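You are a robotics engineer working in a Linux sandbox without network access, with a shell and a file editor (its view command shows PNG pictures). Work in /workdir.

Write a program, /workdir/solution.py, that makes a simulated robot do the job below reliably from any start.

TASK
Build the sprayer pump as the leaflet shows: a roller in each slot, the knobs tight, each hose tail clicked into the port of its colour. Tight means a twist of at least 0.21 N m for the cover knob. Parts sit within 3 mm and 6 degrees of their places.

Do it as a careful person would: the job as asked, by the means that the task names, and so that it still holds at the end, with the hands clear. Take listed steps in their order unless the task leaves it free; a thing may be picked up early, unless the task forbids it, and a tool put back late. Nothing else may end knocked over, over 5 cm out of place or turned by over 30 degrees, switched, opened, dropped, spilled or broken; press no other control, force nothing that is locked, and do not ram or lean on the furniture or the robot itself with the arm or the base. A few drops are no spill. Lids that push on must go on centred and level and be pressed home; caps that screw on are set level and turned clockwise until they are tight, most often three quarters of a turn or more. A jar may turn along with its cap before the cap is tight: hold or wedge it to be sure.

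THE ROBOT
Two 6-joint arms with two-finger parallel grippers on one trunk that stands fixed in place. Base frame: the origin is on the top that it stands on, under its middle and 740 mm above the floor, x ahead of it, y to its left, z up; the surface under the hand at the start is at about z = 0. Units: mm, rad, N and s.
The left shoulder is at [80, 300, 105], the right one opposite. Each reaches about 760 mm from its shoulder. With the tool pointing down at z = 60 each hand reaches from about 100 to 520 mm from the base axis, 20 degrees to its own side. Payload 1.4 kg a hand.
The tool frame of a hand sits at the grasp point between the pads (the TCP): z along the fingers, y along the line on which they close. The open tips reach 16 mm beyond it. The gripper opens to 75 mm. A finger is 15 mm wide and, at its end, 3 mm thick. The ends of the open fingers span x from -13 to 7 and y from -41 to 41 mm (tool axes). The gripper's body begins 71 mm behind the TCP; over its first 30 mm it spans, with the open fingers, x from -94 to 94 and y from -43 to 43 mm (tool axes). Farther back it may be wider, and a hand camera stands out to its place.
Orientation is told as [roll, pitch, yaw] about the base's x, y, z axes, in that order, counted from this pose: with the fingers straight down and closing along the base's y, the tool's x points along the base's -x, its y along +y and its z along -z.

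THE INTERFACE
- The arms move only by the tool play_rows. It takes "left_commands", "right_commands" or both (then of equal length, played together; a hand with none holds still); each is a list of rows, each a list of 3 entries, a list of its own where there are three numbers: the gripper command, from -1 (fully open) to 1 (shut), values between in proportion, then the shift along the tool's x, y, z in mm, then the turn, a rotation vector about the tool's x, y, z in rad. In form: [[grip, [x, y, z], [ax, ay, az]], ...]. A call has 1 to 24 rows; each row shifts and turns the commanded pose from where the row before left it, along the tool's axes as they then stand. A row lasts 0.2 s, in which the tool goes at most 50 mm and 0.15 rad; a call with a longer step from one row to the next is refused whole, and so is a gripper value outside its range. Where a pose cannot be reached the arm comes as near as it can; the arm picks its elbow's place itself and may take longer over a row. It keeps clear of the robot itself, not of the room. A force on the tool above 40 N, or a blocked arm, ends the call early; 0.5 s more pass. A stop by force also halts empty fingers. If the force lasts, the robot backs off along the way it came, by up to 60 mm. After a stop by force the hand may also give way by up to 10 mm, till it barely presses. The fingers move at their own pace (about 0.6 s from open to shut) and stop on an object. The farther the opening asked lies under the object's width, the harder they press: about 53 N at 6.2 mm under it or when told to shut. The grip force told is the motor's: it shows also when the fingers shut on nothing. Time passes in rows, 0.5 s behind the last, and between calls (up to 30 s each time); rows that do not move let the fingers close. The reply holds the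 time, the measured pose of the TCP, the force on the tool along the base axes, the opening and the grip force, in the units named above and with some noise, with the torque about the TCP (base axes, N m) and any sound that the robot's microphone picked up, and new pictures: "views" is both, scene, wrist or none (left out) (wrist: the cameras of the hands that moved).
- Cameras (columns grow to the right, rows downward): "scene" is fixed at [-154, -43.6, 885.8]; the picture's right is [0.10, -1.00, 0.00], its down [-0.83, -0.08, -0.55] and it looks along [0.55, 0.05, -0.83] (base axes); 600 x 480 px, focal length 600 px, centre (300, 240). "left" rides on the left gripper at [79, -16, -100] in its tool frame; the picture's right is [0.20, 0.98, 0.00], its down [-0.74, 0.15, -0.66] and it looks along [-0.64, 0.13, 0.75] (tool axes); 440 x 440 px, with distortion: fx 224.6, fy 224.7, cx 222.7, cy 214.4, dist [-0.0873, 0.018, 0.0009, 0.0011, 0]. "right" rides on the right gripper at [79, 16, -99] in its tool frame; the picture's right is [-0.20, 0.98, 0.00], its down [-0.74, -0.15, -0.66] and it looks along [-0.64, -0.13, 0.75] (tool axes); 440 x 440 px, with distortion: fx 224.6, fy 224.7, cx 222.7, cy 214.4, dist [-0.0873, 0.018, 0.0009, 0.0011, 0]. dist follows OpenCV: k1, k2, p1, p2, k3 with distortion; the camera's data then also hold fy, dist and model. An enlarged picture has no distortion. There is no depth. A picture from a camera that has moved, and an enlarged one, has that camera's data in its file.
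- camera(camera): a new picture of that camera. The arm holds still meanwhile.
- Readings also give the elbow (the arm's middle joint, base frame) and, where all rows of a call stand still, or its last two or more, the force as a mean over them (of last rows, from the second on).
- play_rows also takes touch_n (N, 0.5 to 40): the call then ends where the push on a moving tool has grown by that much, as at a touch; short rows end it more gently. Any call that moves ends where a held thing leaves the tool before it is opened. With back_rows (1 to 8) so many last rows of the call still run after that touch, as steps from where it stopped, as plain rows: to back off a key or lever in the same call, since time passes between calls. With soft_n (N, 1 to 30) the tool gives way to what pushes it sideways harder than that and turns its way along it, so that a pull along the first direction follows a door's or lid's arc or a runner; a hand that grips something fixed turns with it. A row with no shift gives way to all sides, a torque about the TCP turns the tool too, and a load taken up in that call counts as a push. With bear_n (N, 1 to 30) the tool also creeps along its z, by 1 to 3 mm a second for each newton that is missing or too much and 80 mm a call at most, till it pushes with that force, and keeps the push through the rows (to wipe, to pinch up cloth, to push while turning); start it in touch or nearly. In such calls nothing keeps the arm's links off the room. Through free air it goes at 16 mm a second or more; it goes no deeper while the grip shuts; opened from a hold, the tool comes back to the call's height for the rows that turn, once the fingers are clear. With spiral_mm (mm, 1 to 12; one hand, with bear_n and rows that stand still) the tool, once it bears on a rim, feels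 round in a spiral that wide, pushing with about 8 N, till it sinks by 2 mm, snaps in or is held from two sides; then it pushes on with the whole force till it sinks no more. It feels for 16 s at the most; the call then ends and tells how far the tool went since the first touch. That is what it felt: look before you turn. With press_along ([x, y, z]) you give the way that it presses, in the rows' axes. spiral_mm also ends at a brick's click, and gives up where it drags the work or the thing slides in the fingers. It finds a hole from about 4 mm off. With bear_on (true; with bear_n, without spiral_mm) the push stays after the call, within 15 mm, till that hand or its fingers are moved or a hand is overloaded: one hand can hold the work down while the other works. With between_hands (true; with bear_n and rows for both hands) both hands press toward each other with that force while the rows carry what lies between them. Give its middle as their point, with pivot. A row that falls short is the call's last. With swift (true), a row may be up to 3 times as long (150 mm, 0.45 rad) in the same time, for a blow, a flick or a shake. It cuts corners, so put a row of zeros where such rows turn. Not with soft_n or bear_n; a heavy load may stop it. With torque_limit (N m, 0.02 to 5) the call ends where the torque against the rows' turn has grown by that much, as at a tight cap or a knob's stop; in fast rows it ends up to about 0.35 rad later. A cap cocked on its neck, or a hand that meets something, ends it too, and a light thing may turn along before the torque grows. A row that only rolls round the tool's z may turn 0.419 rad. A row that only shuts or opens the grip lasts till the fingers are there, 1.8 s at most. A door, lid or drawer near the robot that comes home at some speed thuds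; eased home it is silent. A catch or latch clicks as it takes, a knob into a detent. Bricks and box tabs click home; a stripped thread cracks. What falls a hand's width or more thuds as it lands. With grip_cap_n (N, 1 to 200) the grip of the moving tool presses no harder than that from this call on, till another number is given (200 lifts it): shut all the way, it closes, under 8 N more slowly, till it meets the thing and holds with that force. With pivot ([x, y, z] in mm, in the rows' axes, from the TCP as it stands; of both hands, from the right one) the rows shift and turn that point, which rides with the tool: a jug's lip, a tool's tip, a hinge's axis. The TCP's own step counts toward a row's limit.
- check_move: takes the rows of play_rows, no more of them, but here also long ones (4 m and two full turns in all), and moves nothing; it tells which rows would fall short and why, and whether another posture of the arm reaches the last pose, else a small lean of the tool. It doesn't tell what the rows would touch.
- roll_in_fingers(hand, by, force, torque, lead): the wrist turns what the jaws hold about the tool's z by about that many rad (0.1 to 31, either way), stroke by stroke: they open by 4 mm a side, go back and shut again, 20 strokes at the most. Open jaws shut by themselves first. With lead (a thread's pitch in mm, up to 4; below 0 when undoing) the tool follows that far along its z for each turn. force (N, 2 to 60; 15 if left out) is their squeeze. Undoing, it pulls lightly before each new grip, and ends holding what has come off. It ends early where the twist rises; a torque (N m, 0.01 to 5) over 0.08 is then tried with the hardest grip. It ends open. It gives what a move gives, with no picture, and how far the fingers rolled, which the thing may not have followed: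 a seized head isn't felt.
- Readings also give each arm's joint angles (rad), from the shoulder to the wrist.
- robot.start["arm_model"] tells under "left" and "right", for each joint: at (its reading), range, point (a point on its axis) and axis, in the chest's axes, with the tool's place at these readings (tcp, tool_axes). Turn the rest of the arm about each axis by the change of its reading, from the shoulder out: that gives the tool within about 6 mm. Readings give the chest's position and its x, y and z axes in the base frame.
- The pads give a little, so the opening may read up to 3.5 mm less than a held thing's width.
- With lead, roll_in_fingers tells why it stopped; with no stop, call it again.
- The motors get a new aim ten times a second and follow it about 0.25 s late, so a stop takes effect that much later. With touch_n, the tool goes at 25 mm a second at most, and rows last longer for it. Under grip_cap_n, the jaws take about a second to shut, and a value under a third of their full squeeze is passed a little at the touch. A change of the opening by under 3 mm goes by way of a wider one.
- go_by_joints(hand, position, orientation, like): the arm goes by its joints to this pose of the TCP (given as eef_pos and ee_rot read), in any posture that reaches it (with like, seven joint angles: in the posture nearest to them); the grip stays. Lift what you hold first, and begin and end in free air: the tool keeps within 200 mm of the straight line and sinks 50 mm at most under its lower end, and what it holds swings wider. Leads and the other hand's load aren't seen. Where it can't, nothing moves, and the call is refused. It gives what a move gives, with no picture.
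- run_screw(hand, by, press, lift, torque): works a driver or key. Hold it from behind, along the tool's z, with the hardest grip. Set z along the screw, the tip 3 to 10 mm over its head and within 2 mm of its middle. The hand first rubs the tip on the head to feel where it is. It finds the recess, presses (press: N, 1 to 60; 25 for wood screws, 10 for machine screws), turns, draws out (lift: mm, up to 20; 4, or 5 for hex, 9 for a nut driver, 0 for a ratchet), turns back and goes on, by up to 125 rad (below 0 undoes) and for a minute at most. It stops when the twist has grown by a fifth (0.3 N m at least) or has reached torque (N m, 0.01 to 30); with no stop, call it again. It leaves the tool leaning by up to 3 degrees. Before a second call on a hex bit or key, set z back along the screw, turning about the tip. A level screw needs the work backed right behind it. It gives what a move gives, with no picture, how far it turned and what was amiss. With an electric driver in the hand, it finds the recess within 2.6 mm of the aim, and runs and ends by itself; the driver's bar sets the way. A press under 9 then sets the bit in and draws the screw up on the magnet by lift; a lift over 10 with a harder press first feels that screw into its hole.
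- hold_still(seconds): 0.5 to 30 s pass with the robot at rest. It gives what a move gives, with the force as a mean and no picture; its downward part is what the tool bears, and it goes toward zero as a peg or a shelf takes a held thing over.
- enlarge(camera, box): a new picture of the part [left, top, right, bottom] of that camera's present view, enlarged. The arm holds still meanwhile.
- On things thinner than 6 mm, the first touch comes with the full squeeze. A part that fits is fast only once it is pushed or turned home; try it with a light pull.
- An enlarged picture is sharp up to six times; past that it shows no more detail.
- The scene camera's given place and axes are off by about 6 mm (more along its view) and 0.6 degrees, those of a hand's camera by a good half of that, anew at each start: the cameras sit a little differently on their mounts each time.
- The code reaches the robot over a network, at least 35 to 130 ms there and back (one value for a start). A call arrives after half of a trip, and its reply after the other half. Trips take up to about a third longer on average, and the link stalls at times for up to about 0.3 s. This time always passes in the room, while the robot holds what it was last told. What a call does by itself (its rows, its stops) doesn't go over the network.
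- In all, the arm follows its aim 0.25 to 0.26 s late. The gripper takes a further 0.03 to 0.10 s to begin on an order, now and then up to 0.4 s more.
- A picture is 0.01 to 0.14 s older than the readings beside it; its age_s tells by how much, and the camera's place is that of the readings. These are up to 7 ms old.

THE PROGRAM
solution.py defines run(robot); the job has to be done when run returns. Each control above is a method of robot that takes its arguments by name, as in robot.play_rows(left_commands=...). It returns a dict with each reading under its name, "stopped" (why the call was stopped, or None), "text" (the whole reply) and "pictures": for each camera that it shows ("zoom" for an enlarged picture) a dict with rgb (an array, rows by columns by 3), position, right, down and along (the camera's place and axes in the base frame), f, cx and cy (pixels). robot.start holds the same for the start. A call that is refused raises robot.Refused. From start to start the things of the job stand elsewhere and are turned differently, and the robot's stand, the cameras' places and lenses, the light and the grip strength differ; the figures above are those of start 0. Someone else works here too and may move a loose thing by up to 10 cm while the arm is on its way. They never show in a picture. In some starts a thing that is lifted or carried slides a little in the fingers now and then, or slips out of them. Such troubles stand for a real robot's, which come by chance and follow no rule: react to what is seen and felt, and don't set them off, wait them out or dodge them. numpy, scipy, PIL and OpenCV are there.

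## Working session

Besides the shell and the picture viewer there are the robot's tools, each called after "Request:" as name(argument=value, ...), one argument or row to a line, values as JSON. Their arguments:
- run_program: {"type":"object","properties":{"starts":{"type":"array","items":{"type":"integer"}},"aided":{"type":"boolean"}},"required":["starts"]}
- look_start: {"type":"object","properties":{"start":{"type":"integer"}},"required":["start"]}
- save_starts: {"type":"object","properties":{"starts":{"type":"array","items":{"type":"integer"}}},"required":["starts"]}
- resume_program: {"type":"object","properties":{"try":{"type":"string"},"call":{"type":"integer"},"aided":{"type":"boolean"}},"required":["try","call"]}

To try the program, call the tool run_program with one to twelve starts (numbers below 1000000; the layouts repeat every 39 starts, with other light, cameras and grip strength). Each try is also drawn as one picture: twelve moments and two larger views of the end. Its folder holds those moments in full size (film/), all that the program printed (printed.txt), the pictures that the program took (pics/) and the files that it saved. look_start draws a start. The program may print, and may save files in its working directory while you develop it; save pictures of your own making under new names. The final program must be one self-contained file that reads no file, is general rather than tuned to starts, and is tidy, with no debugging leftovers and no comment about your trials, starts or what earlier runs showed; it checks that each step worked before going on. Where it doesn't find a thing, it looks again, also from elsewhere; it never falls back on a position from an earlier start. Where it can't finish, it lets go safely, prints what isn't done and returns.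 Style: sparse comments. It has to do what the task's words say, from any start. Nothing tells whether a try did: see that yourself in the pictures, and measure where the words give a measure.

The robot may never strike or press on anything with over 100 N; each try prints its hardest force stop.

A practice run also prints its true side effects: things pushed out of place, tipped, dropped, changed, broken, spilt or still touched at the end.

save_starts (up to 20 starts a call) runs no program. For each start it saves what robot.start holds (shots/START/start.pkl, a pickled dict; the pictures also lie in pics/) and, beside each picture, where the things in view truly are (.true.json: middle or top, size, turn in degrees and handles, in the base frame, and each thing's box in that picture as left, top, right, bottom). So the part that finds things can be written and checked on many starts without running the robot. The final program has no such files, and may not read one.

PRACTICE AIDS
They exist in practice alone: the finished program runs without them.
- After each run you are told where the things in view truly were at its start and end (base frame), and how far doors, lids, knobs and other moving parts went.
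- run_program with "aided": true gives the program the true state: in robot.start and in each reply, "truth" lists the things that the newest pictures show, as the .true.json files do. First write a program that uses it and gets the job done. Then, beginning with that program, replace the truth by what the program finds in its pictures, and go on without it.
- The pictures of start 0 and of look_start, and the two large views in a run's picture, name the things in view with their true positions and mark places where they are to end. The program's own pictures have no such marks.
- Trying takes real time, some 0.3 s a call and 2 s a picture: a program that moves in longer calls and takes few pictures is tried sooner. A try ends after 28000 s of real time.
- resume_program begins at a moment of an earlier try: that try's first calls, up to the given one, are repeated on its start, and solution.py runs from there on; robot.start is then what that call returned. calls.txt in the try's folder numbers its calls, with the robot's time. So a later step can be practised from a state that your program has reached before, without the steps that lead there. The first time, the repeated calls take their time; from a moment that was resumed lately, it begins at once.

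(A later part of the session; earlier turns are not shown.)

```bash
cd /workdir; for d in runs/028_start{0,3,11}; do echo == $d; grep -E "SEATT roller|SEAT roller" $d/dbg.txt | head -14; grep -A8 -m1 "^TURN " $d/dbg.txt; done
```

```text
== runs/028_start0
  SEAT roller 1.63
  SEATT roller est seat (12.24 -26.23 66.00 yaw -142.6 lean 0.21 0.13) true [ 12.  -26.7  50. ] 219.0 0 [34.0, 65.0]
  SEAT roller 2.44
  SEATT roller est seat (-12.72 -25.55 65.39 yaw 67.4 lean -0.06 0.04) true [-12.7 -26.   50. ] 69.0 0 [34.0, 65.0]
  SEAT roller 0.00
  SEATT roller est seat (22.84 -5.65 65.83 yaw -104.8 lean -0.03 0.19) true [23.3 -5.4 50. ] 257.0 0 [34.0, 65.0]
  SEAT roller 1.82
  SEATT roller est seat (-24.29 -5.58 64.98 yaw 15.0 lean -0.04 0.27) true [-24.   -4.7  50. ] 20.0 0 [34.0, 65.0]
  SEAT roller 1.15
  SEATT roller est seat (11.45 16.07 65.91 yaw -52.4 lean -0.10 -0.10) true [12.7 16.5 50. ] 314.0 0 [34.0, 65.0]
  SEAT roller 0.81
  SEATT roller est seat (-11.72 16.51 66.26 yaw -7.6 lean 0.07 -0.23) true [-12.   17.2  50. ] -7.0 0 [34.0, 65.0]
  SEAT roller 1.63
  SEATT roller est seat (-12.44 -25.52 66.09 yaw -0.1 lean 0.07 -0.23) true [-12.  -28.1  50. ] 21.0 0 [34.0, 65.0]
TURN 6.283185307179586
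   T rotor [ 0.  -4.7 70. ] yaw -1.0 tilt 0 [24.0, 116.0]
   T roller [-12.   17.2  50. ] yaw -7.0 tilt 0 [34.0, 65.0]
   T roller [12.7 16.5 50. ] yaw 314.0 tilt 0 [34.0, 65.0]
   T roller [23.3 -5.4 50. ] yaw 257.0 tilt 0 [34.0, 65.0]
   T roller [-24.   -4.7  50. ] yaw 20.0 tilt 0 [34.0, 65.0]
   T roller [-12.7 -26.   50. ] yaw 69.0 tilt 0 [34.0, 65.0]
   T roller [ 12.  -26.7  50. ] yaw 219.0 tilt 0 [34.0, 65.0]
PLAN rotor (-0.48 -5.20 116.50 yaw 59.5 lean 0.00 0.00) -> (-0.48 -5.20 116.50 yaw 150.0 lean 0.00 0.00) tilt 0.06 angle 3.14 cpu 0.4
== runs/028_start3
  SEAT roller 1.82
  SEATT roller est seat (12.85 -25.93 65.48 yaw -142.5 lean 0.19 0.16) true [ 12.  -26.7  50. ] 218.0 0 [34.0, 65.0]
  SEAT roller 0.00
  SEATT roller est seat (-12.18 -26.31 65.34 yaw 112.5 lean -0.13 0.16) true [-11.3 -26.   50. ] 117.0 0 [34.0, 65.0]
  SEAT roller 2.57
  SEATT roller est seat (23.48 -4.82 65.33 yaw -97.4 lean -0.07 0.21) true [23.3 -5.4 50. ] 265.0 0 [34.0, 65.0]
  SEAT roller 1.15
  SEATT roller est seat (-24.10 -5.55 65.40 yaw 22.6 lean -0.07 0.17) true [-23.3  -5.4  50. ] 24.0 0 [34.0, 65.0]
  SEAT roller 0.81
  SEATT roller est seat (11.49 15.69 65.24 yaw -74.8 lean -0.07 0.11) true [11.3 15.1 50. ] 292.0 0 [34.0, 65.0]
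  SEAT roller 1.15
  SEATT roller est seat (-11.65 15.79 66.04 yaw -7.5 lean -0.02 -0.15) true [-12.   15.8  50. ] -7.0 0 [34.0, 65.0]
  SEAT roller 5.69
  SEATT roller est seat (23.56 -3.94 66.00 yaw -0.0 lean -0.02 -0.15) true [29.7 -4.7 50. ] 199.0 0 [34.0, 65.0]
TURN 6.283185307179586
   T rotor [ 0.  -6.2 70. ] yaw 0.0 tilt 0 [24.0, 116.0]
   T roller [-12.   15.8  50. ] yaw -7.0 tilt 0 [34.0, 65.0]
   T roller [11.3 15.1 50. ] yaw 292.0 tilt 0 [34.0, 65.0]
   T roller [23.3 -5.4 50. ] yaw 265.0 tilt 0 [34.0, 65.0]
   T roller [-23.3  -5.4  50. ] yaw 24.0 tilt 0 [34.0, 65.0]
   T roller [-11.3 -26.   50. ] yaw 117.0 tilt 0 [34.0, 65.0]
   T roller [ 12.  -26.7  50. ] yaw 218.0 tilt 0 [34.0, 65.0]
PLAN rotor (-0.30 -5.36 116.50 yaw 0.5 lean 0.00 0.00) -> (-0.30 -5.36 116.50 yaw 75.0 lean 0.00 0.00) tilt 0.18 angle 2.62 cpu 1.9
== runs/028_start11
  SEAT roller 0.81
  SEATT roller est seat (10.92 -26.12 65.88 yaw -142.3 lean 0.19 0.09) true [ 11.3 -26.   50. ] 216.0 0 [34.0, 65.0]
  SEAT roller 2.44
  SEATT roller est seat (-12.57 -26.30 65.10 yaw 60.0 lean -0.04 0.11) true [-12.7 -27.4  50. ] 65.0 0 [34.0, 65.0]
  SEAT roller 1.15
  SEATT roller est seat (22.95 -5.06 65.90 yaw -97.3 lean -0.00 0.08) true [23.3 -5.4 50. ] 261.0 0 [34.0, 65.0]
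  SEAT roller 1.63
  SEATT roller est seat (-24.39 -5.23 65.93 yaw 14.9 lean 0.10 0.01) true [-23.3  -5.4  50. ] 13.0 0 [34.0, 65.0]
  SEAT roller 0.00
  SEATT roller est seat (11.19 16.10 66.31 yaw -52.5 lean 0.02 -0.07) true [11.3 15.1 50. ] 310.0 0 [34.0, 65.0]
  SEAT roller 0.00
  SEATT roller est seat (-13.20 15.99 66.34 yaw -7.4 lean 0.16 -0.22) true [-12.7  15.1  50. ] -1.0 0 [34.0, 65.0]
  SEAT roller 1.63
  SEATT roller est seat (-12.48 -25.63 66.18 yaw 0.1 lean 0.16 -0.22) true [-12.  -28.1  50. ] 11.0 0 [34.0, 65.0]
TURN 6.283185307179586
   T rotor [-0.7 -5.4 70. ] yaw 0.0 tilt 0 [24.0, 116.0]
   T roller [-12.7  15.1  50. ] yaw -1.0 tilt 0 [34.0, 65.0]
   T roller [11.3 15.1 50. ] yaw 310.0 tilt 0 [34.0, 65.0]
   T roller [23.3 -5.4 50. ] yaw 261.0 tilt 0 [34.0, 65.0]
   T roller [-23.3  -5.4  50. ] yaw 13.0 tilt 0 [34.0, 65.0]
   T roller [-12.7 -27.4  50. ] yaw 65.0 tilt 0 [34.0, 65.0]
   T roller [ 11.3 -26.   50. ] yaw 216.0 tilt 0 [34.0, 65.0]
PLAN rotor (0.51 -5.15 116.50 yaw -0.1 lean 0.00 0.00) -> (0.51 -5.15 116.50 yaw 90.0 lean 0.00 0.00) tilt 0.06 angle 3.14 cpu 0.4
```

```bash
cd /workdir; n=$(grep -n "STEP roller 3" runs/026_start3/dbg.txt | head -1 | cut -d: -f1); sed -n "$((n+22)),$((n+70))p" runs/026_start3/dbg.txt | cut -c1-190
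```

```text
  hold (tool frame) top [-0.08  0.24  5.27] foot [ 0.62  0.05 36.26] vs plan [-0.08 -0.24 1.73 | 0.36 -1.30 -0.63] depth 10.7 True
  HOLDT est-true [ 0.71 -0.18 -0.02] tilt est 10.1 true 10
 197  248.6 n5  foot  23.3  -3.4  90.4 lag  -0.1   0.9   1.8 |   0.5   0.3   0.3 F   1.4  -4.4  -0.2 Tz 0.07 s0 -1.0 w 14.4 58.5  
 198  249.7 n2  foot  23.4  -5.8  79.7 lag   0.1  -0.4   1.1 |   0.4   0.5   0.2 F  -0.4  -4.0  -0.9 Tz 0.01 s0 0.2 w 14.4 57.9  
  fit v58 whole_roller (23.34 -5.51 110.36 yaw 157.7 lean 0.78 -0.19) d [0.47 -0.28 -0.36 | 0.18 -0.25 -0.00] share 0.95 n 20
  hold (tool frame) top [0.28 0.12 4.81] foot [ 1.11 -0.09 35.8 ] vs plan [0.28 -0.12 2.19 | 0.41 -1.54 -0.65] depth 11.2 True
  HOLDT est-true [-0.2  -0.01  0.86] tilt est 0.8 true 1
  fit v59 pump (0.04 -0.66 0.21 yaw 0.1 lean 0.03 0.06) d [0.49 -0.01 0.24 | 0.03 0.07 0.17] share 0.70 n 131
  ERR roller ahead -0.38 aside 0.43 z 0.66
  RET fetch 
  fit v60 seated_rotor (0.62 -5.38 116.54 yaw 59.5 lean -0.01 0.10) d [0.39 -0.36 -0.17 | -0.05 0.01 -0.14] share 0.66 n 71
 202  250.8 n1  foot  22.9  -6.2  78.4 lag  -1.0  -0.7   1.9 |   0.2   0.6  -0.0 F  -0.5   0.2   2.4 Tz -0.02 s0 1.0 w 14.4 57.7  
 203  251.6 n1  foot  23.7  -6.7  76.2 lag  -0.2  -1.0   2.0 |  -0.0   0.6  -0.1 F  -1.2  -0.7   1.9 Tz -0.04 s0 1.0 w 14.4 57.6  
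 204  252.3 n1  foot  24.4  -6.5  73.6 lag   0.5  -0.8   1.8 |  -0.0   0.5  -0.1 F   0.4  -0.2   2.3 Tz -0.02 s0 0.2 w 14.4 57.9  
 205  253.1 n1  foot  24.0  -6.1  71.4 lag   0.1  -0.4   1.9 |  -0.1   0.5  -0.1 F  -0.8  -0.5   2.5 Tz -0.03 s0 1.0 w 14.4 57.8  
 206  253.9 n1  foot  23.7  -6.4  70.0 lag  -0.2  -0.6   2.8 |  -0.1   0.5  -0.0 F   0.1   1.0   2.4 Tz 0.03 s0 0.2 w 14.4 58.7  
 207  254.7 n1  foot  24.2  -5.8  69.3 lag   0.3  -0.1   2.1 |  -0.1   0.5  -0.1 F  -0.8  -4.7   0.3 Tz 0.01 s0 0.2 w 14.4 58.0  
 208  255.5 n1  foot  23.9  -4.9  67.5 lag  -0.1   0.8   2.8 |  -0.0   0.6  -0.1 F   0.1  -1.4   2.8 Tz 0.03 s0 1.0 w 14.4 57.9  
 209  256.2 n1  foot  23.9  -4.6  67.4 lag  -0.1   1.1   2.7 |  -0.0   0.6  -0.1 F   0.1  -0.4   3.1 Tz -0.03 s0 1.0 w 14.4 57.5  
 210  257.0 n1  foot  24.2  -5.8  65.9 lag   0.3   0.1   1.1 |  -0.3   0.6  -0.1 F  -0.3   3.4   1.9 Tz 0.00 s0 1.0 w 14.4 57.9  
 211  257.8 n1  foot  24.2  -6.1  63.6 lag   0.2  -0.2   1.3 |  -0.3   0.6  -0.1 F  -1.0   3.8   2.6 Tz -0.03 s0 1.0 w 14.4 57.9  
 212  258.6 n1  foot  24.4  -6.1  61.0 lag   0.5  -0.2   0.8 |  -0.3   0.6  -0.1 F  -0.2  -0.4   0.8 Tz 0.00 s0 1.0 w 14.4 57.3  
 213  259.4 n1  foot  25.5  -5.5  59.6 lag   1.6   0.2   1.9 |  -0.2   0.5  -0.2 F   0.0   1.3   2.4 Tz -0.03 s0 1.0 w 14.4 58.1  
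 214  260.1 n1  foot  24.7  -5.5  56.6 lag   0.7   0.3   1.2 |  -0.1   0.5  -0.1 F   0.2   1.0   2.2 Tz -0.01 s0 0.6 w 14.4 58.1  
 215  260.9 n1  foot  24.6  -6.3  53.0 lag   0.7  -0.5  -0.1 |  -0.2   0.6  -0.1 F  -0.0   3.6   2.3 Tz 0.01 s0 0.6 w 14.4 58.4  
 216  261.7 n1  foot  25.1  -6.5  51.1 lag   1.2  -0.7   0.3 |  -0.2   0.6  -0.2 F  -0.7   2.0   2.3 Tz 0.00 s0 0.6 w 14.4 58.4  
 217  262.5 n1  foot  25.0  -5.6  50.1 lag   1.1   0.2   1.6 |  -0.2   0.5  -0.2 F   1.2  -4.9  -0.3 Tz -0.01 s0 -0.2 w 14.4 58.0  
 218  263.3 n1  foot  24.9  -5.8  48.2 lag   0.9   0.0   2.2 |  -0.2   0.5  -0.2 F   0.2   0.4   2.0 Tz -0.02 s0 -1.0 w 14.4 57.4  
 219  264.1 n1  foot  24.7  -5.9  45.5 lag   0.8  -0.1   1.5 |  -0.2   0.6  -0.2 F   0.2  -0.6   2.6 Tz -0.01 s0 -1.0 w 14.4 58.4  
  RET lower 10.742611373792194
  RET insert 
 220  265.4 n3  foot  24.5  -5.5  44.7 lag   0.4   0.1   0.7 |   0.0   0.4  -0.0 F   0.9   7.2   5.0 Tz 0.00 s0 -1.0 w 24.3 0.1  
 221  266.8 n4  tip   25.4  -2.6  83.1 lag   0.2   3.0  -0.5 |   0.5  -0.1  -0.0 F  -0.2  -5.8  -2.3 Tz -0.01 s0 0.6 w 24.3 0.0  
 224  277.8 n48 tip    0.7  11.9 139.9 lag   2.9  -0.6   1.1 |   0.0   0.1  -0.9 F   2.2  -8.9  -4.4 Tz -0.11 s0 -1.0 w 24.3 0.0  
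  SEATV roller v62 merit 1.00 off [ 5.03  0.76 -0.  ]
 227  285.3 n31 tip   49.2  15.4 139.5 lag   0.4   0.1   0.6 |   0.1  -0.6   0.5 F  -1.4  -6.0  -2.8 Tz 0.04 s0 1.0 w 24.3 0.1  
  SEATV roller v63 merit 1.00 off [ 6.08  0.84 -0.  ]
 229  289.5 n17 tip   23.7  26.0 139.5 lag   1.3  -2.5   0.5 |  -0.3   0.5  -0.6 F   0.4   5.1   4.4 Tz -0.04 s0 -1.0 w 24.3 0.1  
  SEATV roller v64 merit 1.00 off [ 5.12  0.78 -0.  ]
  SEAT roller False
  SEATT roller est seat (24.29 -5.64 65.80 yaw 157.6 lean 0.03 0.06) true [29.  -5.4 50. ] 159.0 0 [34.0, 65.0]
RECOVER
   T rotor [ 0.7 -5.4 70. ] yaw 0.0 tilt 0 [24.0, 116.0]
   T roller [-265.2  -35.1   30. ] yaw 0.0 tilt 0 [14.0, 45.0]
   T roller [-215.   -35.9   30. ] yaw 0.0 tilt 0 [14.0, 45.0]
   T roller [29.  -5.4 50. ] yaw 159.0 tilt 0 [34.0, 65.0]
   T roller [-265.2  -87.5   30. ] yaw 0.0 tilt 0 [14.0, 45.0]
   T roller [-11.3 -26.   50. ] yaw 33.0 tilt 0 [34.0, 65.0]
   T roller [ 12.7 -26.   50. ] yaw 217.0 tilt 0 [34.0, 65.0]
```

```bash
cd /workdir; grep -H -E "slipped|slid|no longer|missed" runs/*/printed.txt | sort | uniq -c | cut -c1-150; ls runs | cut -d_ -f1 | uniq -c | tail -12; ls runs/028_start11
```

```text
      1 runs/002_start0/printed.txt:{'stopped': None, 'text': 'clock: 0.0\nleft_eef_pos: [399.6, 296.1, 129.5]\nleft_ee_rot: [-0.01, -0.009, 0.009]\nl
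      1 runs/025_start0/printed.txt:knob 3: it is no longer where it was
      1 runs/025_start2/printed.txt:Stopped: it slipped out of the fingers
      3 runs/025_start8/printed.txt:knob 1: it is no longer where it was
      1 runs/025_start9/printed.txt:bearing: it is no longer where it was
      2 runs/026_start15/printed.txt:knob 3: the fingers missed it
      1 runs/026_start16/printed.txt:roller 5: it has slid in the fingers
      1 runs/026_start17/printed.txt:knob 2: it has slid in the fingers
      1 runs/026_start17/printed.txt:knob 2: it is no longer where it was
      2 runs/028_start10/printed.txt:roller 3: it is no longer where it was
      1 runs/028_start11/printed.txt:bearing: it slipped out of the fingers
      1 runs/028_start11/printed.txt:knob 3: it is no longer where it was
      2 runs/028_start13/printed.txt:roller 2: it has slid in the fingers
      4 runs/028_start13/printed.txt:roller 2: it is no longer where it was
      1 runs/028_start15/printed.txt:bearing: it slipped out of the fingers
      1 runs/028_start6/printed.txt:red hose tail: it has slid in the fingers
      1 runs/028_start9/printed.txt:cover: it slipped out of the fingers
      1 017
      1 018
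      1 019
      1 020
      1 021
      1 022
      1 023
      4 024
     12 025
     12 026
      2 027
     12 028
calls.txt
dbg.txt
film
film.png
pics
printed.txt
rec_468.jpg
rec_814.jpg
solution.py
v
```

```bash
cd /workdir; grep -n -B12 -A22 "FAIL pick" runs/028_start11/dbg.txt | cut -c1-170 | tail -40; echo ------; grep -n -B8 -A26 "FAIL" runs/026_start15/dbg.txt | cut -c1-170 | head -70
```

```text
1188-  SEATT cover knob est seat (-48.06 -28.84 98.78 yaw 135.0 lean 0.44 -0.57) true [-48.1 -27.4  88. ] 110.0 0 [76.0, 100.0]
1189-  RET fit_knob None
1190-STEP knob 3 call 806 t 1077 22:09:56
1191-PLAN knob (274.39 -79.24 38.00 yaw 60.3 lean 0.00 0.00) -> (47.63 -27.50 100.30 yaw -172.5 lean 0.00 0.00) tilt 0.06 angle 3.14 cpu 0.5
1192- 808 1086.8 n40 tip  271.1 -79.2  80.6 lag  -3.2  -0.0   2.6 |   0.1   0.3   0.8 F  -0.6  -0.5   1.3 Tz 0.06 s0 1.0 w 52.6 0.0  
1193-  fit v172 knob (273.68 -79.40 39.03 yaw 60.1 lean -0.37 -0.75) d [-0.06 -0.22 1.03 | 0.06 -0.84 -0.22] share 0.94 n 89
1194-  fit v172 knob (273.68 -79.40 39.01 yaw 60.1 lean -0.37 -0.75) d [-0.43 0.59 1.01 | 0.01 -0.84 -5.94] share 0.94 n 89
1195-  LOC knob share 0.94 n 89
1196- 810 1088.2 n3  tip  269.3 -80.9  48.1 lag  -4.2  -1.4   1.1 |  -0.4   0.7   1.0 F   2.5   2.6   1.3 Tz 0.06 s0 1.0 w 52.6 0.1  
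1197- 811 1089.0 n1  tip  272.4 -78.8  46.9 lag  -1.1   0.6  -0.1 |   0.1   0.4   0.1 F  -5.0  -7.6  -2.3 Tz 0.07 s0 1.0 w 52.6 0.0  
1198- 812 1089.9 n1  tip  273.9 -78.6  47.1 lag   0.3   0.7   0.1 |   0.3   0.2  -0.1 F   0.1   0.9  -0.2 Tz 0.07 s0 1.0 w 52.6 0.1  
1199-  LOC knob share 0.00 n 0
1200:FAIL pick Failure('it is no longer where it was')
1201-FAIL fit_knob Failure('it is no longer where it was')
1202-RECOVER
1203-   T rotor [-0.7 -5.4 70. ] yaw 2.0 tilt 0 [24.0, 116.0]
1204-   T roller [-17.   19.3  50. ] yaw 289.0 tilt 0 [34.0, 65.0]
1205-   T roller [14.1 26.4 50. ] yaw 239.0 tilt 0 [34.0, 65.0]
1206-   T roller [29. -4. 50.] yaw 198.0 tilt 0 [34.0, 65.0]
1207-   T roller [-27.6  -6.9  50. ] yaw 303.0 tilt 0 [34.0, 65.0]
1208-   T roller [-12.  -28.1  50. ] yaw 11.0 tilt 0 [34.0, 65.0]
1209-   T roller [ 13.4 -28.1  50. ] yaw 164.0 tilt 0 [34.0, 65.0]
1210-   T pump cover [-0.7  8.7 79. ] yaw 0.0 tilt 0 [66.0, 91.0]
1211-   T bearing [-0.7 -5.4 86. ] yaw -6.0 tilt 0 [76.0, 96.0]
1212-   T cover knob [ 244.7 -134.8   26. ] yaw 4.0 tilt 0 [14.0, 38.0]
1213-   T green hose tail [   9.9 -110.8   43. ] yaw 0.0 tilt 0 [14.0, 72.0]
1214-   T red hose tail [  70.  -110.1   43. ] yaw 0.0 tilt 0 [14.0, 72.0]
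1215-   T lid [369.8 300.  173. ] yaw 0.0 tilt 0 [147.0, 199.0]
1216-   T spray can [369.8 300.   89. ] yaw 0.0 tilt 0 [0.0, 179.0]
1217-   T pump body [ 0.  8. 49.] yaw 0.0 tilt 0 [14.0, 84.0]
1218-   T sprayer pump board [  0.  -10.4  15. ] yaw 0.0 tilt 0 [0.0, 29.0]
1219- 815 1091.5 n3  tip  273.9 -78.4  45.9 lag   0.3   0.9  -1.1 |   0.4   0.1  -0.1 F   1.6   3.3   1.1 Tz 0.05 s0 1.0 w 65.0 0.0  
1220- 816 1093.1 n5  tip  278.7 -73.9  86.3 lag   4.5   4.2   0.3 |   1.1  -0.9  -0.2 F  -6.8  -8.2  -3.7 Tz 0.05 s0 0.2 w 65.0 0.1  
1221-  ANCHOR left ok [2.14 0.03 0.18 | -0.12 0.40 -0.07]
1222- 818 1099.4 n24 tip  -115.1 -141.8 183.9 lag   0.2   1.4  -0.4 |  -0.2   0.3  -0.7 F  -1.4   3.4   1.1 Tz -0.05 s0 -1.0 w 65.0 0.1  
------
1157- 812 1029.7 n1  tip  280.4 -71.9  37.3 lag   6.0   7.9   7.7 |   1.8  -1.2  -0.1 F   0.3   0.1  -0.0 Tz 0.04 s0 1.0 w 52.6 0.1  
1158- 813 1030.4 n1  tip  280.6 -72.0  37.4 lag   6.2   7.8   7.8 |   1.8  -1.2  -0.2 F  -2.6  -2.6  -1.4 Tz 0.04 s0 1.0 w 52.6 0.0  
1159- 814 1031.2 n1  tip  280.7 -71.9  37.5 lag   6.2   7.9   7.9 |   1.8  -1.2  -0.2 F  -2.1  -1.8  -2.3 Tz 0.04 s0 1.0 w 52.6 0.0  
1160- 815 1031.9 n1  tip  280.8 -72.0  37.5 lag   6.3   7.8   7.9 |   1.8  -1.3  -0.2 F  -3.1  -1.5  -1.5 Tz 0.03 s0 1.0 w 52.6 0.1  
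1161- 816 1032.7 n1  tip  280.9 -71.9  37.6 lag   6.4   7.9   8.0 |   1.8  -1.3  -0.2 F  -1.7  -2.1  -1.5 Tz 0.02 s0 1.0 w 52.6 0.1  
1162- 817 1033.4 n1  tip  280.9 -71.9  37.6 lag   6.4   7.9   8.0 |   1.8  -1.3  -0.2 F  -1.5  -0.8  -0.8 Tz -0.01 s0 1.0 w 52.6 0.1  
1163- 818 1034.2 n1  tip  280.9 -71.8  37.6 lag   6.5   8.0   8.0 |   1.8  -1.3  -0.2 F  -1.1  -1.4  -1.5 Tz 0.04 s0 1.0 w 52.6 0.1  
1164- 819 1035.7 n3  tip  282.1 -70.6  38.4 lag   7.5   9.1   8.8 |   1.9  -1.5  -0.1 F  -5.0  -7.4  -1.5 Tz 0.02 s0 0.2 w 0.0 38.9  
1165:FAIL pick Failure('the fingers missed it')
1166:FAIL fit_knob Failure('the fingers missed it')
1167-RECOVER
1168-   T rotor [-0.7 -5.4 70. ] yaw 0.0 tilt 0 [24.0, 116.0]
1169-   T roller [-12.7  16.5  50. ] yaw -6.0 tilt 0 [34.0, 65.0]
1170-   T roller [23.3 -5.4 50. ] yaw 271.0 tilt 0 [34.0, 65.0]
1171-   T roller [-23.3  -5.4  50. ] yaw 12.0 tilt 0 [34.0, 65.0]
1172-   T roller [-12.  -25.2  50. ] yaw 75.0 tilt 0 [34.0, 65.0]
1173-   T roller [ 12.  -25.2  50. ] yaw 217.0 tilt 0 [34.0, 65.0]
1174-   T pump cover [-0.7  8.7 79. ] yaw 0.0 tilt 0 [66.0, 91.0]
1175-   T bearing [-0.7 -5.4 86. ] yaw -10.0 tilt 0 [76.0, 96.0]
1176-   T cover knob [ 0.  54.7 88. ] yaw 66.0 tilt 0 [76.0, 100.0]
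1177-   T cover knob [-48.1 -27.4  88. ] yaw 108.0 tilt 0 [76.0, 100.0]
1178-   T cover knob [273.7 -80.4  26. ] yaw 0.0 tilt 0 [14.0, 38.0]
1179-   T lid [369.8 300.  173. ] yaw 0.0 tilt 0 [147.0, 199.0]
1180-   T spray can [369.8 300.   89. ] yaw 0.0 tilt 0 [0.0, 179.0]
1181-   T pump body [ 0.  8. 49.] yaw 0.0 tilt 0 [14.0, 84.0]
1182-   T sprayer pump board [  0.  -10.4  15. ] yaw 0.0 tilt 0 [0.0, 29.0]
1183-   T pump leaflet [  5.7 254.1 133. ] yaw -1.0 tilt 0 [0.0, 265.0]
1184- 821 1038.0 n3  tip  281.7 -70.4  38.9 lag   7.1   9.3   9.3 |   2.0  -1.5  -0.1 F  -1.0  -0.7  -0.4 Tz -0.02 s0 0.2 w 12.2 0.0  
1185- 822 1040.0 n7  tip  290.1 -60.1  87.6 lag   7.9   9.7   8.5 |   2.4  -1.8  -0.3 F  -5.7  -7.6  -3.3 Tz 0.02 s0 -1.0 w 12.2 0.1  
1186- 824 1046.1 n25 tip  -110.8 -144.8 183.4 lag   5.7  -2.1  -0.9 |  -0.2  -0.4   2.0 F  -1.6   3.4   2.7 Tz -0.04 s0 -1.0 w 12.2 0.0  
1187- 826 1049.0 n9  tip    9.9 -99.3 184.8 lag   1.7   3.8   0.4 |   0.1  -0.1   2.5 F   0.3  -5.7  -5.7 Tz -0.04 s0 1.0 w 12.2 0.0  
1188- 828 1051.7 n8  tip  127.1 -108.4 183.5 lag   3.2   8.6  -0.8 |  -0.1  -0.0   2.8 F  -0.0  -3.1  -1.1 Tz 0.00 s0 1.0 w 12.2 0.1  
1189-  fit v165 knob (272.18 -78.10 37.21 yaw 60.2 lean -0.00 0.12) d [0.49 0.84 -0.79 | -0.07 0.10 2.93] share 0.83 n 73
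1190-  fit v165 knob (272.12 -78.18 37.34 yaw 0.4 lean 0.01 0.06) d [-0.51 0.78 -0.66 | -0.06 0.01 0.45] share 0.88 n 77
1191-SURVEY [('green hose tail', [10.0, -109.0]), ('red hose tail', [70.0, -109.0]), ('knob', [272.0, -78.0])] missing []
1192-PLAN knob (272.12 -78.18 38.00 yaw 0.4 lean 0.00 0.00) -> (47.63 -27.50 100.30 yaw 127.5 lean 0.00 0.00) tilt 0.06 angle 3.14 cpu 0.5
--
1226- 857 1075.6 n1  tip  281.4 -69.4  37.1 lag   7.7  10.0   7.6 |   2.0  -1.6   0.2 F  -3.3  -3.5  -0.6 Tz 0.02 s0 0.6 w 52.8 0.1  
1227- 858 1076.4 n1  tip  281.4 -69.4  37.1 lag   7.7  10.0   7.6 |   2.0  -1.6   0.2 F  -1.7  -3.1  -0.9 Tz 0.07 s0 0.6 w 52.8 0.1  
1228- 859 1077.1 n1  tip  281.4 -69.4  37.0 lag   7.7  10.0   7.5 |   2.0  -1.6   0.2 F  -2.7  -3.0  -0.1 Tz 0.05 s0 0.6 w 52.8 0.0  
1229- 860 1077.9 n1  tip  281.4 -69.4  37.0 lag   7.7  10.0   7.5 |   2.0  -1.6   0.2 F  -0.7  -3.4   0.3 Tz 0.05 s0 0.6 w 52.8 0.1  
1230- 861 1078.6 n1  tip  281.5 -69.3  37.0 lag   7.8  10.1   7.5 |   2.0  -1.6   0.2 F  -1.8  -2.8   0.8 Tz 0.02 s0 0.6 w 52.8 0.0  
1231- 862 1079.4 n1  tip  281.5 -69.3  37.0 lag   7.8  10.1   7.5 |   2.0  -1.6   0.2 F  -2.6  -2.8  -0.4 Tz 0.04 s0 0.6 w 52.8 0.1  
1232- 863 1080.1 n1  tip  281.5 -69.3  37.2 lag   7.8  10.1   7.7 |   2.1  -1.7   0.2 F  -1.7  -3.1  -0.8 Tz 0.03 s0 0.6 w 52.8 0.0  
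1233- 864 1081.7 n3  tip  280.9 -70.2  36.7 lag   7.2   9.3   7.1 |   1.9  -1.5   0.2 F  -1.1  -2.8  -1.3 Tz 0.02 s0 0.6 w 0.0 43.4  
1234:FAIL pick Failure('the fingers missed it')
1235:FAIL fit_knob Failure('the fingers missed it')
1236-RECOVER
1237-   T rotor [-0.7 -5.4 70. ] yaw 0.0 tilt 0 [24.0, 116.0]
1238-   T roller [-12.7  16.5  50. ] yaw -6.0 tilt 0 [34.0, 65.0]
1239-   T roller [23.3 -5.4 50. ] yaw 271.0 tilt 0 [34.0, 65.0]
1240-   T roller [-23.3  -5.4  50. ] yaw 12.0 tilt 0 [34.0, 65.0]
1241-   T roller [-12.  -25.2  50. ] yaw 75.0 tilt 0 [34.0, 65.0]
1242-   T roller [ 12.  -25.2  50. ] yaw 217.0 tilt 0 [34.0, 65.0]
1243-   T pump cover [-0.7  8.7 79. ] yaw 0.0 tilt 0 [66.0, 91.0]
1244-   T bearing [-0.7 -5.4 86. ] yaw -10.0 tilt 0 [76.0, 96.0]
1245-   T cover knob [ 0.  54.7 88. ] yaw 66.0 tilt 0 [76.0, 100.0]
1246-   T cover knob [-48.1 -27.4  88. ] yaw 108.0 tilt 0 [76.0, 100.0]
1247-   T cover knob [230.5 -98.1  29. ] yaw 165.0 tilt 90 [8.0, 51.0]
1248-   T lid [369.8 300.  173. ] yaw 0.0 tilt 0 [147.0, 199.0]
1249-   T spray can [369.8 300.   89. ] yaw 0.0 tilt 0 [0.0, 179.0]
1250-   T pump body [ 0.  8. 49.] yaw 0.0 tilt 0 [14.0, 84.0]
1251-   T sprayer pump board [  0.  -10.4  15. ] yaw 0.0 tilt 0 [0.0, 29.0]
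1252-   T pump leaflet [  5.7 254.1 133. ] yaw -1.0 tilt 0 [0.0, 265.0]
1253- 866 1083.1 n3  tip  281.0 -70.2  36.6 lag   7.3   9.2   7.0 |   1.9  -1.5   0.1 F  -1.1   0.3   0.4 Tz 0.06 s0 0.6 w 12.1 0.0  
1254- 867 1085.1 n7  tip  290.1 -59.0  82.5 lag   8.6  10.6   5.8 |   2.4  -1.8  -0.1 F  -2.0  -2.8  -3.5 Tz 0.01 s0 -1.0 w 12.1 0.0  
1255- 869 1091.2 n25 tip  -109.8 -144.5 183.9 lag   6.7  -1.9  -0.4 |  -0.1  -0.4   2.3 F  -1.1   5.8   3.5 Tz 0.01 s0 -1.0 w 12.1 0.1  
1256- 871 1094.2 n9  tip   12.2 -98.8 185.6 lag   4.0   4.3   1.2 |   0.1  -0.1   2.6 F  -0.3  -3.1  -2.6 Tz -0.01 s0 1.0 w 12.1 0.1  
1257- 873 1097.0 n8  tip  128.0 -109.0 183.9 lag   4.1   8.0  -0.4 |  -0.2  -0.1   3.2 F  -1.8  -5.1  -5.0 Tz 0.03 s0 1.0 w 12.1 0.0  
1258- 875 1099.5 n7  tip  217.2 -152.5 183.2 lag   3.5  12.9  -1.1 |  -0.0   0.1   3.4 F  -2.8  -5.3  -4.0 Tz 0.07 s0 1.0 w 12.1 0.1  
```

```bash
cd /workdir; tail -22 runs/025_start2/dbg.txt | cut -c1-200; for s in 11 15 9; do echo == $s; grep -n -B6 -m1 "slipped out" runs/028_start$s/dbg.txt | cut -c1-200;  done; grep -n "left\|held" runs/028_start11/calls.txt | sed -n 465,468p | cut -c1-300
```

```text
  fit v50 pump (-0.10 0.45 -0.08 yaw 0.1 lean -0.17 -0.13) d [-0.49 0.04 0.03 | -0.06 -0.09 0.12] share 0.70 n 136
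  ERR rotor ahead 7.36 aside -2.38 z 29.88
FAIL insert Failure('it would not go in')
RECOVER
   T rotor [  2.1 -28.1 105. ] yaw -4.0 tilt 3 [57.0, 154.0]
   T roller [-265.2  -35.1   30. ] yaw 0.0 tilt 0 [14.0, 45.0]
   T roller [-215.   -35.9   30. ] yaw 0.0 tilt 0 [14.0, 45.0]
   T roller [-164.8  -35.1   30. ] yaw 0.0 tilt 0 [14.0, 45.0]
   T roller [-265.2  -87.5   30. ] yaw 0.0 tilt 0 [14.0, 45.0]
   T roller [-215.7  -87.5   30. ] yaw 0.0 tilt 0 [14.0, 45.0]
   T roller [-164.8  -87.5   30. ] yaw 0.0 tilt 0 [14.0, 45.0]
   T pump cover [205.1  57.5  39. ] yaw 0.0 tilt 0 [26.0, 51.0]
   T bearing [ -60.1 -110.1   24. ] yaw 0.0 tilt 0 [14.0, 34.0]
   T cover knob [149.9 -81.1  26. ] yaw 0.0 tilt 0 [14.0, 38.0]
   T cover knob [211.4 -80.4  26. ] yaw 0.0 tilt 0 [14.0, 38.0]
   T cover knob [273.7 -80.4  26. ] yaw 0.0 tilt 0 [14.0, 38.0]
   T green hose tail [   9.9 -110.8   43. ] yaw 0.0 tilt 0 [14.0, 72.0]
   T red hose tail [  70.  -110.1   43. ] yaw 0.0 tilt 0 [14.0, 72.0]
   T lid [369.8 300.  173. ] yaw 0.0 tilt 0 [147.0, 199.0]
   T pump body [ 0.  8. 49.] yaw 0.0 tilt 0 [14.0, 84.0]
 214  232.0 n5  foot   3.8 -37.5  98.5 lag   1.6 -15.6  -2.2 |  -0.9  -0.0  -0.1 F  -0.0   3.1  -5.6 Tz -0.02 s0 0.2 w 15.5 59.5  
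 216  237.1 n10 foot -119.0 -158.5 125.9 lag   3.5   1.5   0.4 |   0.2  -0.2   0.2 F  -2.0   4.2   2.4 Tz -0.08 s0 -1.0 w 0.0 45.7  
== 11
702- 464  522.3 n3  tip  -62.3 -107.4  25.1 lag  -0.7   1.3   0.7 |   0.5   0.1  -0.2 F  -0.3   2.6   4.1 Tz -0.09 s0 -1.0 w 30.1 53.6  
703- 465  523.5 n3  foot -62.8 -103.2  32.5 lag  -1.5   4.9  -3.2 |   0.7   0.2  -0.0 F  -0.2   0.2  -4.8 Tz -0.07 s0 -1.0 w 30.1 54.0  
704-  fit v113 bearing (-63.60 -104.63 52.47 yaw 2.8 lean 0.30 -0.26) d [-0.88 -1.13 0.01 | -0.45 0.17 -0.00] share 0.96 n 102
705-  hold (tool frame) top [0.18 0.24 7.29] foot [ 4.03  0.34 26.91] vs plan [0.22 -1.73 -0.46 | -0.83 0.08 -0.53] depth 8.5 True
706-  HOLDT est-true [-1.43  1.97  0.47] tilt est 0.4 true 0
707-  RET pick None
708:FAIL fetch Failure('it slipped out of the fingers')
== 15
659- 433  466.1 n3  tip  -61.7 -108.5  25.0 lag  -0.7   0.8   0.7 |   0.1  -0.1   0.2 F   1.7  -6.0   2.4 Tz -0.02 s0 1.0 w 30.5 56.1  
660- 434  467.3 n3  foot -63.1 -104.8  33.3 lag  -1.7   4.2  -2.4 |   0.4   0.1   0.1 F   0.5   0.6  -4.7 Tz 0.01 s0 -1.0 w 30.5 56.1  
661-  fit v112 bearing (-62.93 -105.65 53.32 yaw 4.9 lean 0.09 0.00) d [0.09 -0.73 0.06 | -0.43 -0.01 -0.01] share 0.97 n 103
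662-  hold (tool frame) top [0.07 0.18 7.26] foot [ 3.82  0.25 26.9 ] vs plan [0.25 -1.62 -0.41 | -0.54 0.05 -0.58] depth 8.6 True
663-  HOLDT est-true [-0.72  0.91  0.32] tilt est 0.1 true 0
664-  RET pick None
665:FAIL fetch Failure('it slipped out of the fingers')
== 9
638- 407  466.0 n3  tip  205.4  43.6  41.9 lag  -0.0  -1.3   0.3 |  -0.0  -0.1  -0.0 F   5.0  10.0   2.0 Tz 0.03 s0 1.0 w 45.3 52.9  
639- 408  467.2 n3  foot 205.9  45.3  48.3 lag   0.5   0.1  -1.1 |   0.4  -0.2  -0.2 F  -2.2  -5.3  -5.8 Tz 0.06 s0 0.2 w 45.3 53.1  
640-  fit v108 cover (206.22 45.12 74.65 yaw -0.1 lean -0.06 -0.84) d [0.37 0.01 1.31 | 0.47 0.16 0.08] share 0.89 n 173
641-  hold (tool frame) top [-3.74 -0.09  6.17] foot [ 2.08  0.06 30.48] vs plan [0.42 1.23 -0.56 | 0.38 0.25 0.04] depth 10.4 True
642-  HOLDT est-true [0.49 0.61 1.35] tilt est 0.8 true 0
643-  RET pick None
644:FAIL fetch Failure('it slipped out of the fingers')
```

```bash
cd /workdir; head -5 runs/028_start11/calls.txt | cut -c1-250; sed -n 464,470p runs/028_start11/calls.txt | cut -c1-400; grep -n -A22 -m1 "slipped out" runs/028_start11/dbg.txt | grep -E "bearing|^[0-9]+- *[0-9]+ " | cut -c1-200; tail -8 runs/025_start2/calls.txt | cut -c1-300; cat runs/025_start2/printed.txt
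```

```text
1 0.9 s go_by_joints
2 5.5 s play_rows
3 6.3 s go_by_joints
4 9.3 s play_rows
5 9.4 s enlarge
464 522.3 s play_rows
465 523.5 s play_rows
466 523.6 s enlarge
467 526.2 s play_rows
468 526.3 s camera
469 527.7 s play_rows
470 529.4 s play_rows
718-   T bearing [-75.  -92.4  24. ] yaw 5.0 tilt 0 [14.0, 34.0]
726- 469  527.7 n3  tip  -43.9 -57.8 154.8 lag  -0.1  -0.3  -1.3 |   0.0  -0.0  -0.2 F  -0.2   6.3   2.4 Tz 0.00 s0 -1.0 w 12.2 0.0  
727- 470  529.4 n5  tip  -44.9 -53.3 192.7 lag  -0.8   3.4  -2.4 |   0.8   0.2  -0.1 F   0.5   0.5  -3.2 Tz 0.02 s0 -1.0 w 12.2 0.0  
729- 472  532.2 n7  tip  -113.7 -139.8 183.0 lag   1.5   3.3  -1.4 |   0.4  -0.0  -0.0 F  -4.0   4.7   3.3 Tz 0.02 s0 -1.0 w 12.2 0.3  
730-  fit v114 bearing (-75.19 -90.94 33.68 yaw 3.8 lean -0.01 0.71) d [0.07 0.30 -0.32 | -0.71 0.02 3.82] share 0.95 n 111
209 229.1 s play_rows
210 229.8 s play_rows
211 229.9 s enlarge
212 230.3 s enlarge
213 230.4 s camera
214 232.0 s play_rows
215 234.5 s play_rows
216 237.1 s play_rows
rotor: it would not go in
Stopped: it slipped out of the fingers
Not done: rotor, roller 1, roller 2, roller 3, roller 4, roller 5, roller 6, cover, bearing, knob 1, knob 2, knob 3, green hose tail, red hose tail
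```

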